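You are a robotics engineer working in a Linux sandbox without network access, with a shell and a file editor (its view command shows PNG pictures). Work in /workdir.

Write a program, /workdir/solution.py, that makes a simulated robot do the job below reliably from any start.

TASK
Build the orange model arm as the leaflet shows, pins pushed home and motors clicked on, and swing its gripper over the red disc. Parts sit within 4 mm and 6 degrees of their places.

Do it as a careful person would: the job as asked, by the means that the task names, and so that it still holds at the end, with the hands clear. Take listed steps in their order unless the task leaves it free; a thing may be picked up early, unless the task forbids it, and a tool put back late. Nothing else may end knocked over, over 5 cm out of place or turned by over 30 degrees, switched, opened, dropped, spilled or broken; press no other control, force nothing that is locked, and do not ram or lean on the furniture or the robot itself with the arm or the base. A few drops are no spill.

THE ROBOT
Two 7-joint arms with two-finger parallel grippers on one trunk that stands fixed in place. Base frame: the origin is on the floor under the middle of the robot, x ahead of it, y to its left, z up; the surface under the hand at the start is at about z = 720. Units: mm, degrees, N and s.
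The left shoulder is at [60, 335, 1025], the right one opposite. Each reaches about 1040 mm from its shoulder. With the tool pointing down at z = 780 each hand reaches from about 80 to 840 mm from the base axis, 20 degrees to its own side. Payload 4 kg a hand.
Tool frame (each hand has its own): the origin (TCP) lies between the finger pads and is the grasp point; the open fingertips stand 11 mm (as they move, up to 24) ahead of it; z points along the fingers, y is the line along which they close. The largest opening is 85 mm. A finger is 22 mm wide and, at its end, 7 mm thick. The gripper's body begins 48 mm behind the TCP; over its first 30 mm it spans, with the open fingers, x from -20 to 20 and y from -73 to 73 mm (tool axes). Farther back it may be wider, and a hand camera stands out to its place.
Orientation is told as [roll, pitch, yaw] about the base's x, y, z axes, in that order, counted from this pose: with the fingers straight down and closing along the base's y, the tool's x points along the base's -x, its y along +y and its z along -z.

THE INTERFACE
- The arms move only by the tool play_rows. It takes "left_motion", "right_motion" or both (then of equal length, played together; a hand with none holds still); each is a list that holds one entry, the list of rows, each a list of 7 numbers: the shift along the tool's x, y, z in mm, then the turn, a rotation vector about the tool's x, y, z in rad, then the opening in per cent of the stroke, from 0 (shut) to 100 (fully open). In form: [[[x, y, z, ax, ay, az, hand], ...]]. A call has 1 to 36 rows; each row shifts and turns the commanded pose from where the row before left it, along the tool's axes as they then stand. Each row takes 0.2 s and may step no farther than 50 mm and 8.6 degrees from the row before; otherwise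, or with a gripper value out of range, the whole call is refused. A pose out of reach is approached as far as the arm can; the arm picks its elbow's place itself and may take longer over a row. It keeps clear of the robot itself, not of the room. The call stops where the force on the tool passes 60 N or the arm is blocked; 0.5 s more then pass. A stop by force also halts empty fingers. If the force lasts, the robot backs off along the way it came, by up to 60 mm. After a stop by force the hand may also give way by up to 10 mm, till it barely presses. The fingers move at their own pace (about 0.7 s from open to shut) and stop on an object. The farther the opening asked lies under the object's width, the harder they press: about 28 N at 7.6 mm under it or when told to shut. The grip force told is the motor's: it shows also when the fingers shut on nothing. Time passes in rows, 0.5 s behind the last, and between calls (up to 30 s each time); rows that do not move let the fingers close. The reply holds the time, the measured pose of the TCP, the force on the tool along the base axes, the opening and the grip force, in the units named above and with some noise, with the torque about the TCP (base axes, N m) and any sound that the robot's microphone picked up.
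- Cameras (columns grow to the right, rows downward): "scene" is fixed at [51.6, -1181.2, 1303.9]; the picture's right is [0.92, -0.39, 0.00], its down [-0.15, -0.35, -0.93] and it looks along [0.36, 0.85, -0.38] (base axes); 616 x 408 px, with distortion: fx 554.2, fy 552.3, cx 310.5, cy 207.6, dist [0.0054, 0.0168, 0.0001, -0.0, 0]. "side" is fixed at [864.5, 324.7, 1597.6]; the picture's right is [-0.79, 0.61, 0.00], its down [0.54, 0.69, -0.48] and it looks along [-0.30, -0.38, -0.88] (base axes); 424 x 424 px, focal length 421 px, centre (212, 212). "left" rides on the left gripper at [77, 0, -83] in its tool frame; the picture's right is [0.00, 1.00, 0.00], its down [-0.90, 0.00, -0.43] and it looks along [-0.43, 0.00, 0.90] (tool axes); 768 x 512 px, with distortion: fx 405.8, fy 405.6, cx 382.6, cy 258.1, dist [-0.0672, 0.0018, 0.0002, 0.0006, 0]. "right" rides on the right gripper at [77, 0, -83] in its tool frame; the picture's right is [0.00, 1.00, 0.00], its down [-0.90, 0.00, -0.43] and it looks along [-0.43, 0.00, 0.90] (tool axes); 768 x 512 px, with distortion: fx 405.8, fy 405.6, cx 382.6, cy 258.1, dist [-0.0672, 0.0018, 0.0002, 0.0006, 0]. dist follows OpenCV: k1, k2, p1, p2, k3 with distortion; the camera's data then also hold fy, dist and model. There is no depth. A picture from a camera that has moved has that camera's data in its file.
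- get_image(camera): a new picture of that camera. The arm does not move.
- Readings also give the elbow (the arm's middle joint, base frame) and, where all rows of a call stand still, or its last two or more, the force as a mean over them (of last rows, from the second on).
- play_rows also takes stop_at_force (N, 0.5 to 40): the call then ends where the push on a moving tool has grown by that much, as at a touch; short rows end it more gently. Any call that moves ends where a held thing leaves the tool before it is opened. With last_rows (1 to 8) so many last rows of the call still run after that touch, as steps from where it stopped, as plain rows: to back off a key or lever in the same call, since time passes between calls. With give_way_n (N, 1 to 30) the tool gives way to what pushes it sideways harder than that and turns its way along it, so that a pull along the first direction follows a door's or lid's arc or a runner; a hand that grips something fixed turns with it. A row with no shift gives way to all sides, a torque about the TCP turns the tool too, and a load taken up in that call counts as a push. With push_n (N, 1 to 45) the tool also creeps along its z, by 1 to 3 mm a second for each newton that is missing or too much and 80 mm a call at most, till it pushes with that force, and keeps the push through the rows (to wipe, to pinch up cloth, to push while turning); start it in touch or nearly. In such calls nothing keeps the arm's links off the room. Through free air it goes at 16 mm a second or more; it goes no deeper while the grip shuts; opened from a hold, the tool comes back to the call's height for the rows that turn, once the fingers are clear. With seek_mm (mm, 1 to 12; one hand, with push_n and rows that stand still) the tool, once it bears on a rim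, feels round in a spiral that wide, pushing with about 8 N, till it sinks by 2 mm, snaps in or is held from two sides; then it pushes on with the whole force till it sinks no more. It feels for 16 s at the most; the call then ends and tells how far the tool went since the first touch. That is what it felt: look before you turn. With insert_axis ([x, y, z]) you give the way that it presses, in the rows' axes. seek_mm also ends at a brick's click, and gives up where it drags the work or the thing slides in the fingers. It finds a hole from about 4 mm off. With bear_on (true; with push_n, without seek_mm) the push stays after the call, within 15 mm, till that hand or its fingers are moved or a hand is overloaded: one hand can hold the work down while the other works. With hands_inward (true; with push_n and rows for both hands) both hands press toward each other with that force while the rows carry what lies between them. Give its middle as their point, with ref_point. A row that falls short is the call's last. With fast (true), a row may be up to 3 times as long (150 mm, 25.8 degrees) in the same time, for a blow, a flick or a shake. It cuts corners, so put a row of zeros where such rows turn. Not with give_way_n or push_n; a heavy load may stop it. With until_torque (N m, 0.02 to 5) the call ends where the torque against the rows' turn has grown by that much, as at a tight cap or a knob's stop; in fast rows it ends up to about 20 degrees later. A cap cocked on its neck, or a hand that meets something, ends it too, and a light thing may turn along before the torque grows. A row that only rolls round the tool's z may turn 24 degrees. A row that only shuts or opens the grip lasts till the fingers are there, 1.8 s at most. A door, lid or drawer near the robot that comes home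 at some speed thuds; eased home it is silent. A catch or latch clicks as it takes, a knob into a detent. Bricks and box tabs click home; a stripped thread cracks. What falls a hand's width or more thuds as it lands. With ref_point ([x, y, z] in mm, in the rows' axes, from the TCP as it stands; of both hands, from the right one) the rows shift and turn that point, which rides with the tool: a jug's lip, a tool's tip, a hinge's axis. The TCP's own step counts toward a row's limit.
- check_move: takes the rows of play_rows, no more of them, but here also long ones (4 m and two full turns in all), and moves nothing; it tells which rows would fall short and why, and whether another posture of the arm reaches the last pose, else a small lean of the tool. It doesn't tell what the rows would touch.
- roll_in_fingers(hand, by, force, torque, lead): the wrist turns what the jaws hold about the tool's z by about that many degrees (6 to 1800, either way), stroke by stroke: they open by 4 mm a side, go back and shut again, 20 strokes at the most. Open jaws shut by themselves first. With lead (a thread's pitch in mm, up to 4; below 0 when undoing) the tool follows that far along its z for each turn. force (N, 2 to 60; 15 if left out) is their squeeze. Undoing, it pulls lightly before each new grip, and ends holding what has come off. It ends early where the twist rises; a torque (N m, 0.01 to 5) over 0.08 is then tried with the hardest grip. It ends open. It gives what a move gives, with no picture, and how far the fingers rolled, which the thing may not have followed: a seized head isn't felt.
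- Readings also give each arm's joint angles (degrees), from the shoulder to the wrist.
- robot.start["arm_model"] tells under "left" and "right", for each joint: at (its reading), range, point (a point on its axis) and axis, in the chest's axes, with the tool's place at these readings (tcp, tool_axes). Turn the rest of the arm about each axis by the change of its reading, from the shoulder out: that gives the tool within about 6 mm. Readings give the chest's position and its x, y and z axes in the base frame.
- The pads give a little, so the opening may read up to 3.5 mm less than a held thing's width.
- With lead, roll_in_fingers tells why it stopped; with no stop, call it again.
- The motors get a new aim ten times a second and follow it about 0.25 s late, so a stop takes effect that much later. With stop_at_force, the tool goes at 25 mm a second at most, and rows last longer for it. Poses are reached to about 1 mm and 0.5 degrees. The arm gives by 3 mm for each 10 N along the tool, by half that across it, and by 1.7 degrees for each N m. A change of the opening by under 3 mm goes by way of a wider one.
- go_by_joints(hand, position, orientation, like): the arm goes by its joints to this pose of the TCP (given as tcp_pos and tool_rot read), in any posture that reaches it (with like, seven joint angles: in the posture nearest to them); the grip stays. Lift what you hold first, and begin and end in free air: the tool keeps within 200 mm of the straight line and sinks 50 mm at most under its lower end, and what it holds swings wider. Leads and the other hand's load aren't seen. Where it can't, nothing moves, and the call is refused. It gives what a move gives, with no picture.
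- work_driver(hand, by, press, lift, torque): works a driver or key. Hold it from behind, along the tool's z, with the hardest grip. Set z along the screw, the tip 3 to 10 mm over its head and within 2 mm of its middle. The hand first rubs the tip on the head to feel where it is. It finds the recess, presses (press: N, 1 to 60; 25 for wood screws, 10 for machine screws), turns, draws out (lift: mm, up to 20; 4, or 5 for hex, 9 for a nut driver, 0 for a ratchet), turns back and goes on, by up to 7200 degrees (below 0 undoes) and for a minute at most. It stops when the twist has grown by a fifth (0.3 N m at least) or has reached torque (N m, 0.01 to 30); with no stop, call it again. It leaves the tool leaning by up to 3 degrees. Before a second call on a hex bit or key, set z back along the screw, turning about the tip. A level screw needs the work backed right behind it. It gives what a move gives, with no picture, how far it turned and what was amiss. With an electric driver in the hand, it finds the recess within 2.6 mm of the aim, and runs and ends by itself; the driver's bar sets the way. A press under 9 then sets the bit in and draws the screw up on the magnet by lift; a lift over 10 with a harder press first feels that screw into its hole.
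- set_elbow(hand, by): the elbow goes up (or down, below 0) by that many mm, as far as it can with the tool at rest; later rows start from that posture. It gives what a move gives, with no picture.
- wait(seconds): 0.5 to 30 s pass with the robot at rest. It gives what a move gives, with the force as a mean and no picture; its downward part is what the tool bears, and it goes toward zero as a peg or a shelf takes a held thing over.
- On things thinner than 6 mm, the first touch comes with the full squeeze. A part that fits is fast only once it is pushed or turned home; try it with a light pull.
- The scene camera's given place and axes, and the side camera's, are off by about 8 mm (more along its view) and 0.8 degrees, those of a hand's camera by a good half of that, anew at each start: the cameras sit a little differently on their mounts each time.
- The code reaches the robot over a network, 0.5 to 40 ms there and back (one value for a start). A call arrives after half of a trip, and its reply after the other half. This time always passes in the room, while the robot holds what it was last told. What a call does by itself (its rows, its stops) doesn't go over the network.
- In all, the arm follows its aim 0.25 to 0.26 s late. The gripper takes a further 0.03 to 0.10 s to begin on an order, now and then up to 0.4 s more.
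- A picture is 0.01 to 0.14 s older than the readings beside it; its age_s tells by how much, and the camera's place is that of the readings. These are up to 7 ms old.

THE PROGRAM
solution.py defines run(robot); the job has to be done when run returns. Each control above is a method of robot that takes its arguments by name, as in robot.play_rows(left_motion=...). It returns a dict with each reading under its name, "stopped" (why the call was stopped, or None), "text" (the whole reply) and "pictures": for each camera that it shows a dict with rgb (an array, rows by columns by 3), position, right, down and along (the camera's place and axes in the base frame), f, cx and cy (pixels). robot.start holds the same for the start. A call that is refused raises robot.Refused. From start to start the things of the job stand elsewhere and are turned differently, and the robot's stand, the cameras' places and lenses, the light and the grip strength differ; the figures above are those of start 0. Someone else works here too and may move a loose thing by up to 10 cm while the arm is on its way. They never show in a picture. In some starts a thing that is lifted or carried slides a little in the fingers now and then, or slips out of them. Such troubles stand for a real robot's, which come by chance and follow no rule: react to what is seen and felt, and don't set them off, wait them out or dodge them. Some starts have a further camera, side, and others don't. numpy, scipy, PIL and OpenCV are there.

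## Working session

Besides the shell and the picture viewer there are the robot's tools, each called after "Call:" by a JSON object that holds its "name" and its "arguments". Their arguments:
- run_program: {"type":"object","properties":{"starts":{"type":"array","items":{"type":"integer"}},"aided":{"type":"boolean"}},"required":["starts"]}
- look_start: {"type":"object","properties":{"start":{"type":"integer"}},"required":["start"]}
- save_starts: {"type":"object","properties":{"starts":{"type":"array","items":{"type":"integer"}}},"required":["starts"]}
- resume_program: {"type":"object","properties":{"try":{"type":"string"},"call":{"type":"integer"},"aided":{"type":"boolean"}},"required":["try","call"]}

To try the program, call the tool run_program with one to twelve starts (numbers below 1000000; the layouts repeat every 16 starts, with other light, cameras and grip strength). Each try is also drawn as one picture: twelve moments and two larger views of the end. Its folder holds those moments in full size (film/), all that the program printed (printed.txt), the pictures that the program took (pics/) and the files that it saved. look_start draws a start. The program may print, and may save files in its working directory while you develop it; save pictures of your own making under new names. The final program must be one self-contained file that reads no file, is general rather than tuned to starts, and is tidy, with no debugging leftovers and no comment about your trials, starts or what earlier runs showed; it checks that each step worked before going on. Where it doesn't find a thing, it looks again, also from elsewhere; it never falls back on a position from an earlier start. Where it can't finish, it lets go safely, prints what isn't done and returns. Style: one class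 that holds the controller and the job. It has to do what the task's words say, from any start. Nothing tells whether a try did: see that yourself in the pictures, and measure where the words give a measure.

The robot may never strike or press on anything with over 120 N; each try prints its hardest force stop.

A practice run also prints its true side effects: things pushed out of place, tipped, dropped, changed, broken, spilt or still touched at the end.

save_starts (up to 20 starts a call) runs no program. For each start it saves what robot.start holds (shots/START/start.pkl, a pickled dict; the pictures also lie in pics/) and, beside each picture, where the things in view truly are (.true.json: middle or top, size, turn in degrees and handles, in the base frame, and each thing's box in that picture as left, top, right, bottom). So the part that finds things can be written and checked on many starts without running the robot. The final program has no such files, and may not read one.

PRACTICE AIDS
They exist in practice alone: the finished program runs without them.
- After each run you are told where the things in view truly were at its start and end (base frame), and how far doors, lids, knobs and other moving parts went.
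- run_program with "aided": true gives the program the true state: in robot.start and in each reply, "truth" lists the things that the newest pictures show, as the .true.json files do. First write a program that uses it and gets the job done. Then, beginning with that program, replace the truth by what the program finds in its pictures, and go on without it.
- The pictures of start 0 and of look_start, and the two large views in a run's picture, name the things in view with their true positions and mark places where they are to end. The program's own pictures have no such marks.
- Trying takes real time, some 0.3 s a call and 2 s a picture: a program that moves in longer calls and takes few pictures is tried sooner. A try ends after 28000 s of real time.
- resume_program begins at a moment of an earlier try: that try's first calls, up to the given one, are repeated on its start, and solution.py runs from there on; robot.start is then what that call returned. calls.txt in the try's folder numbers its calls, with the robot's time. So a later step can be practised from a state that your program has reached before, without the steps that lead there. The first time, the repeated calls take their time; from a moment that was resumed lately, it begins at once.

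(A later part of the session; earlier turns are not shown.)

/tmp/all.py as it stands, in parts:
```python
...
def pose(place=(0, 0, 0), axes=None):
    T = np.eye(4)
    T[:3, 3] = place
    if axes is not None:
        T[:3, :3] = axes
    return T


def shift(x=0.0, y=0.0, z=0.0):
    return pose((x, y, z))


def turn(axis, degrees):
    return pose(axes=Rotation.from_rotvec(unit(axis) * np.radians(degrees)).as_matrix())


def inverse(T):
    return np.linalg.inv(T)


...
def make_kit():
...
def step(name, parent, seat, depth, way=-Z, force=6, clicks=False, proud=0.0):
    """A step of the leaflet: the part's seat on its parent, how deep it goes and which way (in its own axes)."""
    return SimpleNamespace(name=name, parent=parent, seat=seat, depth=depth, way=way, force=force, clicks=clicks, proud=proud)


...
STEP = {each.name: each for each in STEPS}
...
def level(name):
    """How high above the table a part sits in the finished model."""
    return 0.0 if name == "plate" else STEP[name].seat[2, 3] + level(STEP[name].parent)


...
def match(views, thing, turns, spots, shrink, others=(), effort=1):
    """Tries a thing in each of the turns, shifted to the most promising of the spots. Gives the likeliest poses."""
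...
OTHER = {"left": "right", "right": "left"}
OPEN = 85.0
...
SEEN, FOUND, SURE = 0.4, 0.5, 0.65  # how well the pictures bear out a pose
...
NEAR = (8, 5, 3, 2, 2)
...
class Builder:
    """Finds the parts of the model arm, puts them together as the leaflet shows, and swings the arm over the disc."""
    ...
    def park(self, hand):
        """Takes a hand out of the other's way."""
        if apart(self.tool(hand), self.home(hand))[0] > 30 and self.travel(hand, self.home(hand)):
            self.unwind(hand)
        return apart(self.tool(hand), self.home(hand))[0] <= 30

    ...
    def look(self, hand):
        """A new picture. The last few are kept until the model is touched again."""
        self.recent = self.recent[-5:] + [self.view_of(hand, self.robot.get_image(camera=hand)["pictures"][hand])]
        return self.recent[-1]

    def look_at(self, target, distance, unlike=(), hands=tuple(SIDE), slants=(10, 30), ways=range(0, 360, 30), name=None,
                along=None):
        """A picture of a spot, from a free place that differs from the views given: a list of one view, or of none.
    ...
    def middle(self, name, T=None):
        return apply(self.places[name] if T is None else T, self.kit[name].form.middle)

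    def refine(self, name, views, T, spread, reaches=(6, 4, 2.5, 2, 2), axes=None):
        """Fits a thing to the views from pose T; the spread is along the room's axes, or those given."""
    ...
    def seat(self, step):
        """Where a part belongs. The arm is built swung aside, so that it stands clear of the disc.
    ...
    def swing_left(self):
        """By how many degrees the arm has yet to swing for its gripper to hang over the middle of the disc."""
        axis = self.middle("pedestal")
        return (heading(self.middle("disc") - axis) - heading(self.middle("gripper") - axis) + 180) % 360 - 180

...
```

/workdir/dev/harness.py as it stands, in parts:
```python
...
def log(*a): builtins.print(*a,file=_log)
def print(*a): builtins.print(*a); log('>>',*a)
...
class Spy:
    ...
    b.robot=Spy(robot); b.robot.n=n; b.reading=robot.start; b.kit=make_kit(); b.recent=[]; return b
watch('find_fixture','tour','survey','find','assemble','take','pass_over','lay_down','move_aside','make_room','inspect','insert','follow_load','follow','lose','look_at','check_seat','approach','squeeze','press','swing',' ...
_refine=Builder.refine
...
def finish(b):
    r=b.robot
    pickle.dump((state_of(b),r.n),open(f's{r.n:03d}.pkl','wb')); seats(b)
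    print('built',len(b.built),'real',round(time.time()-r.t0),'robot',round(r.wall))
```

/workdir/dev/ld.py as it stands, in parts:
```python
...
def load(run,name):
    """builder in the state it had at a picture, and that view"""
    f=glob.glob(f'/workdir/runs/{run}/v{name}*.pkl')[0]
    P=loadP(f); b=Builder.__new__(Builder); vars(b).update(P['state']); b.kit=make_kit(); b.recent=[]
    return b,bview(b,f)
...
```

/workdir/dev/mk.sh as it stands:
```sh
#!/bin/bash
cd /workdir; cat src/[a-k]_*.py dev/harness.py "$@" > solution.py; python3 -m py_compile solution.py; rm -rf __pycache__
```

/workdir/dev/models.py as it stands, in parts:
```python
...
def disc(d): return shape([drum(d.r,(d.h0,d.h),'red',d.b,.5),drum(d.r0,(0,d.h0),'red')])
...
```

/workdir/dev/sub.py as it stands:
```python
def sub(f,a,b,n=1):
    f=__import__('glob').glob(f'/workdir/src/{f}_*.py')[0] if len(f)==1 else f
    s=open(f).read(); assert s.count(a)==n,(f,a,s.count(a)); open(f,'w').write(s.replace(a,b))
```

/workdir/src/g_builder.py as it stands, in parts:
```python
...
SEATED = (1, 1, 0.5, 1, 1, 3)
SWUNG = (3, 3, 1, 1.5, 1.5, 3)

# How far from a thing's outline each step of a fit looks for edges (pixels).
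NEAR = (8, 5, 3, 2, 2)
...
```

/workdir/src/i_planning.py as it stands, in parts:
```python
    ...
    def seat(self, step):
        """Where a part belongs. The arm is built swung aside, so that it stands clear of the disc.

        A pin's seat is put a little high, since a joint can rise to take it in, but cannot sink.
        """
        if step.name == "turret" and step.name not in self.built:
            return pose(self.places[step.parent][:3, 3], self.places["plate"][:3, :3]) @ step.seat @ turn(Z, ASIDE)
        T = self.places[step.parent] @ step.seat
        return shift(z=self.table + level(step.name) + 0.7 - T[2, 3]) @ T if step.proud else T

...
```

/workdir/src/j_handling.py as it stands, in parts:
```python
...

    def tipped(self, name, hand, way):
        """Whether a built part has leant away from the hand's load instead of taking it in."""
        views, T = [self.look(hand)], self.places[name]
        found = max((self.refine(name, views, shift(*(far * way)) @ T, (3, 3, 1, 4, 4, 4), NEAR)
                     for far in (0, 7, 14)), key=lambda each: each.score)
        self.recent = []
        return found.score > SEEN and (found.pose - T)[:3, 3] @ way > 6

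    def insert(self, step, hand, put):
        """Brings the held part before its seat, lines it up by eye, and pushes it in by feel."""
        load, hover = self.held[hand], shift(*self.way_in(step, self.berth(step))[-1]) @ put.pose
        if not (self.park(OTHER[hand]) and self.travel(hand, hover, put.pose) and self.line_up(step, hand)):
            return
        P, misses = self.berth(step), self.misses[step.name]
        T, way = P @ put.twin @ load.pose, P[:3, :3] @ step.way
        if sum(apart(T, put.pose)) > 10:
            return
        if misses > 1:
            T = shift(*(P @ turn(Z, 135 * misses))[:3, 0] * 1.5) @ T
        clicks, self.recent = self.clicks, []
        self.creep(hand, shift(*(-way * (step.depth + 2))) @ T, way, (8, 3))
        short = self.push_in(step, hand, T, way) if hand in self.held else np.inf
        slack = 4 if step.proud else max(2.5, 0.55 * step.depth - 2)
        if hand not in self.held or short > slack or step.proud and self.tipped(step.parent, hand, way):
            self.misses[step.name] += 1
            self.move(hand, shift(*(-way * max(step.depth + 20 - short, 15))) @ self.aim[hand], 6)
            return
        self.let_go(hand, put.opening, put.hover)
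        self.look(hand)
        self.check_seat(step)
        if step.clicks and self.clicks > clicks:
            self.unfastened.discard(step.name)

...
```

View /workdir/v/a.png

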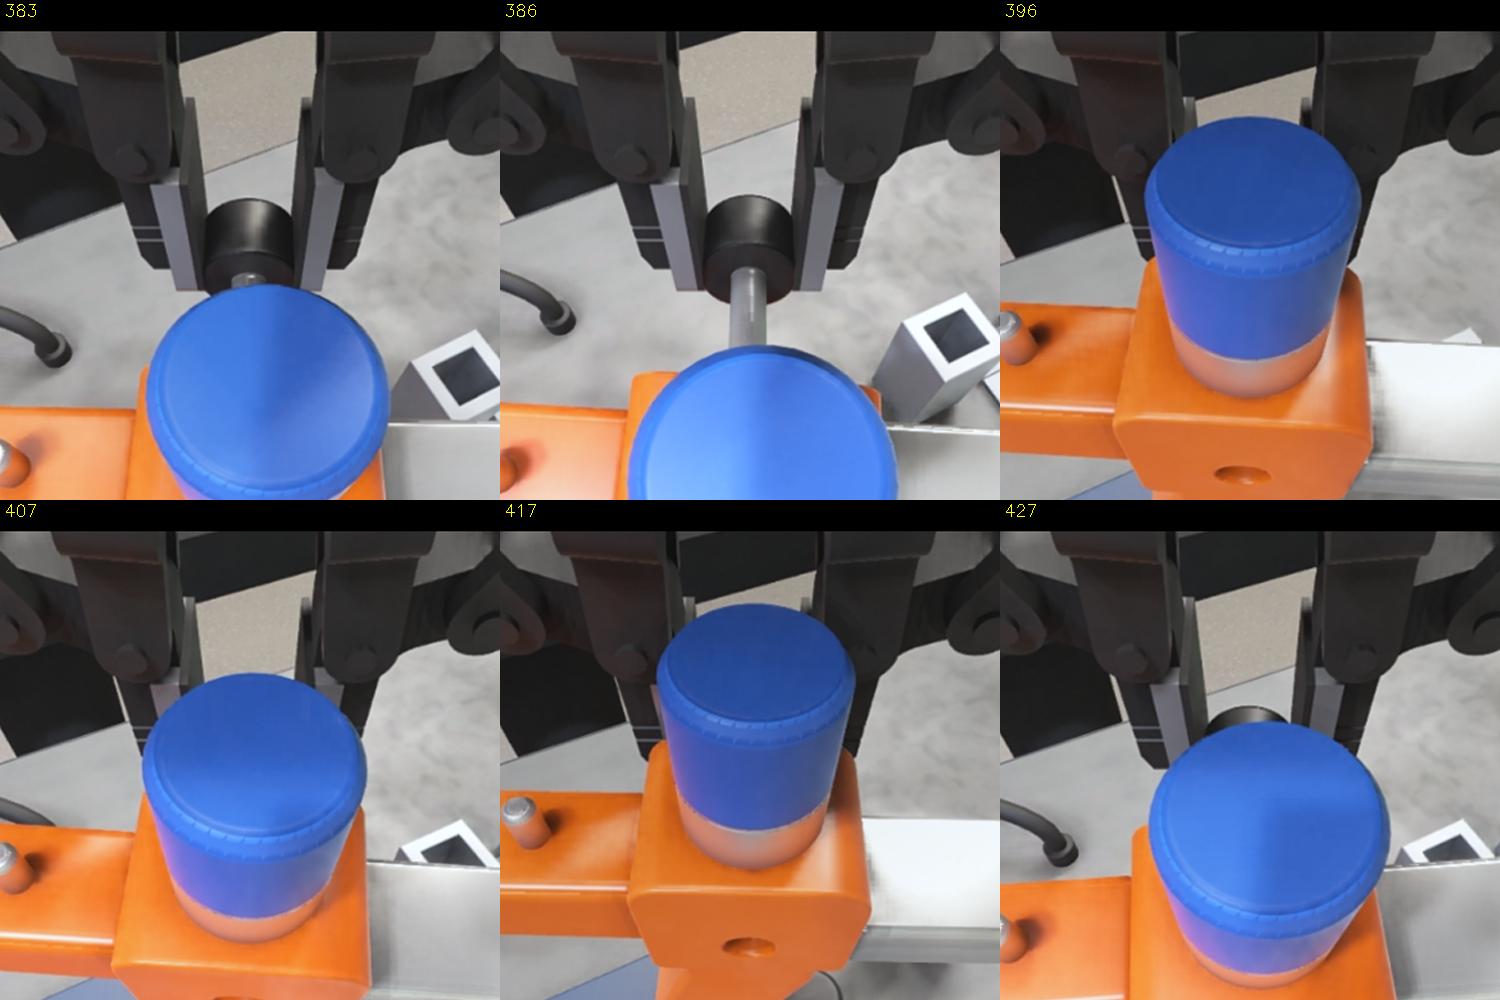

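```bash
cd /workdir && python3 - <<'E'
exec(open('dev/sub.py').read())
sub('i','''        """Where a part belongs. The arm is built swung aside, so that it stands clear of the disc.

        A pin's seat is put a little high, since a joint can rise to take it in, but cannot sink.
        """
''','''        """Where a part belongs. The arm is built swung aside, so that it stands clear of the disc."""
''')
sub('i',"level(step.name) + 0.7 - T","level(step.name) - T")
s=open('src/j_handling.py').read()
a=s.index('    def tipped'); b=s.index('    def insert')
s=s[:a]+'''    def give(self, name, views, way):
        """By how many mm a built part has leant away from a push, instead of taking in what was pushed."""
        T, foot = self.places[name], pose(self.places["pedestal"][:3, 3])
        leant = [foot @ turn(np.cross(Z, way), degrees) @ inverse(foot) @ T for degrees in (0, 2.5, 5, 7.5)]
        found = max((self.refine(name, views, P, (3, 3, 1.5, 3, 3, 4), NEAR) for P in leant), key=lambda each: each.score)
        return (found.pose - T)[:3, 3] @ way

'''+s[b:]
open('src/j_handling.py','w').write(s)
E
cat > dev/t44.py <<'E'
exec(open('/workdir/dev/ld.py').read())
import re
from multiprocessing import Pool
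jobs=[]
for f in sorted(glob.glob('runs/02[12]_*/log.txt')):
    L=open(f).read().split('\n')
    for i,l in enumerate(L):
        m=re.match(r' *tipped\( (\w+) ',l)
        if m: jobs.append((f.split('/')[1],m[1],L[i+1].split()[1][1:]))
def job(j):
    run,name,n=j; b,v=load(run,n); st=STEP['elbow pin' if name=='forearm' else 'shoulder pin']; way=b.seat(st)[:3,:3]@st.way
    out=[]; r=b.refine
    def spy(*a,**k):
        f=r(*a,**k); out.append(f'{f.score:.2f}@{(f.pose-b.places[name])[:3,3]@way:4.1f}'); return f
    b.refine=spy
    return f'{run} {name:8s} {n} {b.give(name,[v],way):5.1f}  '+' '.join(out)
make_kit()
print('\n'.join(Pool(8).map(job,jobs)))
E
python3 dev/t44.py
```

```text
021_start20 turret   286l  -0.1  0.78@-0.1 0.78@-0.1 0.45@-3.2 0.16@ 2.6
021_start20 forearm  383l   1.2  0.75@ 1.2 0.29@ 4.1 0.15@12.5 0.28@20.1
021_start20 forearm  386l  20.3  0.06@-1.4 0.06@ 6.7 0.17@16.4 0.50@20.3
021_start20 forearm  396l  -0.5  0.75@-0.5 0.16@ 5.3 0.19@14.8 0.12@20.1
021_start20 forearm  399l  -0.7  0.75@-0.7 0.15@ 6.0 0.20@13.2 0.17@23.9
021_start20 forearm  407l   8.5  0.35@ 2.1 0.36@ 8.5 0.34@11.7 0.19@19.4
021_start20 forearm  417l   1.5  0.76@ 1.5 0.32@ 3.2 0.15@15.1 0.25@18.9
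021_start20 forearm  427l  12.7  0.14@ 0.8 0.23@ 7.9 0.34@12.7 0.31@17.4
021_start20 forearm  444l  -0.5  0.75@-0.5 0.19@ 5.8 0.19@12.5 0.21@21.4
021_start26 turret   261l   0.3  0.81@ 0.3 0.80@ 0.3 0.74@-0.0 0.19@ 2.3
022_start32 turret   267l   0.6  0.81@ 0.6 0.81@ 0.6 0.81@ 0.6 0.17@ 2.8
022_start32 forearm  366l  13.1  0.15@-1.4 0.12@ 7.4 0.51@13.1 0.30@13.6
022_start32 forearm  381l   3.7  0.45@ 3.5 0.46@ 3.7 0.05@14.1 0.14@23.9
022_start33 turret   295r   0.3  0.82@ 0.3 0.82@ 0.3 0.51@-2.2 0.45@-2.6
022_start33 forearm  396r   2.9  0.25@ 0.1 0.26@ 2.9 0.00@13.6 0.00@17.2
022_start34 turret   297r   0.7  0.84@ 0.7 0.85@ 0.7 0.52@-2.7 0.51@-2.8
022_start34 forearm  393r  -0.0  0.76@-0.0 0.21@ 7.1 0.11@13.3 0.20@17.8
022_start35 turret   301l   0.9  0.79@ 0.9 0.79@ 0.9 0.43@-2.7 0.41@-3.0
022_start35 forearm  409l  -0.5  0.75@-0.5 0.17@ 7.5 0.19@13.9 0.22@21.4
022_start36 turret   272l  -0.1  0.83@-0.1 0.82@-0.1 0.43@-1.3 0.16@ 3.1
022_start36 forearm  369l   6.3  0.40@ 1.5 0.74@ 6.3 0.22@13.9 0.12@19.6
022_start36 forearm  386l  10.2  0.17@-0.2 0.45@ 7.8 0.73@10.2 0.13@21.0
022_start36 forearm  401l  12.3  0.13@-0.6 0.43@10.2 0.73@12.3 0.15@20.9
022_start36 forearm  422l  -0.3  0.77@-0.3 0.20@ 6.6 0.17@13.2 0.21@22.5
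022_start37 turret   320r   0.8  0.83@ 0.8 0.83@ 0.8 0.39@-1.8 0.38@-2.6
022_start37 forearm  420l   0.5  0.80@ 0.5 0.18@ 6.9 0.20@12.8 0.20@19.6
022_start38 turret   272l   1.3  0.59@ 0.9 0.66@ 1.3 0.65@ 1.3 0.44@ 1.8
022_start38 forearm  375l  -0.2  0.72@-0.2 0.19@ 5.6 0.19@11.1 0.20@22.0
022_start39 turret   348l   0.3  0.47@ 0.3 0.46@ 0.5 0.41@-1.2 0.44@-1.0
022_start39 forearm  445l   0.8  0.75@ 0.8 0.28@ 3.9 0.18@14.2 0.20@20.6
022_start40 turret   554r  -0.4  0.71@-0.3 0.72@-0.4 0.47@-3.6 0.34@-0.3
022_start40 forearm  673l   0.2  0.78@ 0.2 0.25@ 6.3 0.16@12.8 0.19@18.9
022_start41 turret   291l   1.0  0.57@ 1.0 0.26@-1.0 0.20@-2.8 0.18@-2.8
022_start41 forearm  385l  14.6  0.12@-1.9 0.08@ 7.4 0.36@14.6 0.29@14.5
022_start42 turret   267l   0.1  0.77@ 0.1 0.53@-1.3 0.49@-3.7 0.12@ 3.7
022_start42 forearm  362r   1.2  0.80@ 1.2 0.21@ 5.4 0.15@13.0 0.20@20.8
022_start43 turret   313r  -0.2  0.82@-0.2 0.82@-0.2 0.50@-3.1 0.41@-3.8
022_start43 forearm  411l   2.4  0.77@ 2.4 0.38@ 2.5 0.17@12.9 0.19@21.2
```

```bash
cd /workdir && python3 - <<'E'
exec(open('dev/sub.py').read())
s=open('src/j_handling.py').read()
a=s.index('    def give'); b=s.index('    def insert')
s=s[:a]+'''    def lean(self, name, hand, way):
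        """By how many mm a built part has leant away from a push, which takes too little force to be felt."""
        T, foot, views = self.places[name], pose(self.places["pedestal"][:3, 3]), [self.look(hand)]
        leant = [foot @ turn(np.cross(Z, way), degrees) @ inverse(foot) @ T for degrees in (0, 2.5, 5, 7.5)]
        for count in range(2):
            if count:
                views += self.look_at(self.middle(name), 260, slants=(30, 45), name=name)
                self.park(OTHER[hand])
            found = max((self.refine(name, views, P, SWAYED, NEAR) for P in leant), key=lambda each: each.score)
            if found.score > FOUND:
                break
        self.recent = []
        return (found.pose - T)[:3, 3] @ way

'''+s[b:]
open('src/j_handling.py','w').write(s)
sub('g',"SWUNG = (3, 3, 1, 1.5, 1.5, 3)\n","SWUNG = (3, 3, 1, 1.5, 1.5, 3)\nSWAYED = (3, 3, 1.5, 3, 3, 4)\n")
sub('j','''        if misses > 1:
''','''        if step.proud:  # A pin that comes too high lifts the outer part of the joint and runs into the inner one.
            T = shift(z=(-0.4, -1.3, -0.4, -2.2, 0.6)[misses % 5]) @ T
        elif misses > 1:
''')
sub('j',"step.proud and self.tipped(step.parent, hand, way):","step.proud and short + self.lean(step.parent, hand, way) > 7:")
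sub('dev/harness.py',"'tipped'","'lean'")
E
python3 dev/show.py 022_start41 "(568,66,737)" 70 389 400 411 415
```

```text
(no output)
```

View /workdir/v/a.png

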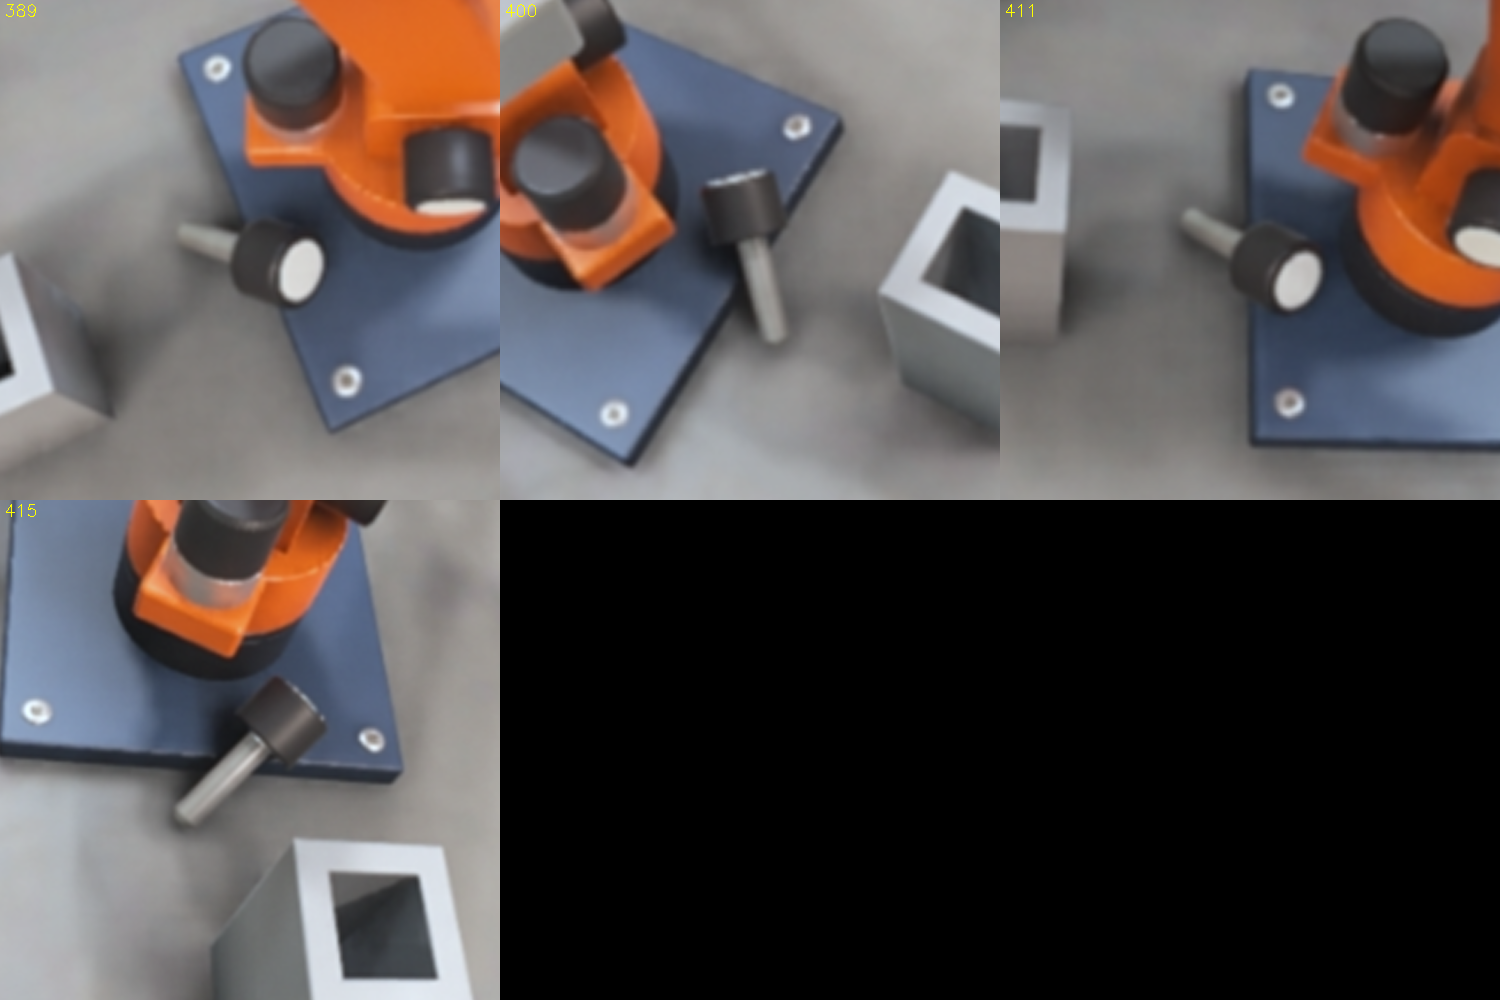

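```bash
cd /workdir && cat > dev/x6.py <<'E'
# stress: forced drops while carrying (practice only)
DROPS=4
_rows=Builder.rows; _travel=Builder.travel; _play=Builder.play
def travel(b,hand,goal,*beyond):
    b.drop_now = hand in b.held and b.held[hand].name in b.to_drop
    try: return _travel(b,hand,goal,*beyond)
    finally: b.drop_now=False
def play(b,hand,poses,**o):
    if getattr(b,'drop_now',False) and hand in b.held and len(poses)>5:
        b.drop_now=False; name=b.held[hand].name; b.to_drop.remove(name)
        poses=list(poses)+[poses[-1]]*5
        b.drop_at=int(b.rng.integers(0,min(len(poses),36)-6)); print('DROP',name,b.drop_at,len(poses),poses[b.drop_at+1][:3,3].round())
    return _play(b,hand,poses,**o)
def rows(b,hand,poses):
    R=_rows(b,hand,poses); k=getattr(b,'drop_at',None)
    if k is not None:
        b.drop_at=None
        for r in R[hand+'_motion'][0][k:k+3]: r[6]=min(100,100*(b.held[hand].width+5)/OPEN)
    return R
Builder.travel=travel; Builder.play=play; Builder.rows=rows
def run(robot):
    r=Spy(robot); b=Builder(r)
    b.rng=np.random.default_rng(int(robot.start['pictures']['left']['rgb'].sum())); b.to_drop=list(b.rng.choice(list(STEP),DROPS,replace=False))
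    try: b.run()
    except Exception as e: log(traceback.format_exc()); print('EXC',repr(e))
    if 'gripper' in b.built: log('swing left',b.swing_left())
    finish(b)
E
bash dev/mk.sh dev/x6.py
```

```text
(no output)
```

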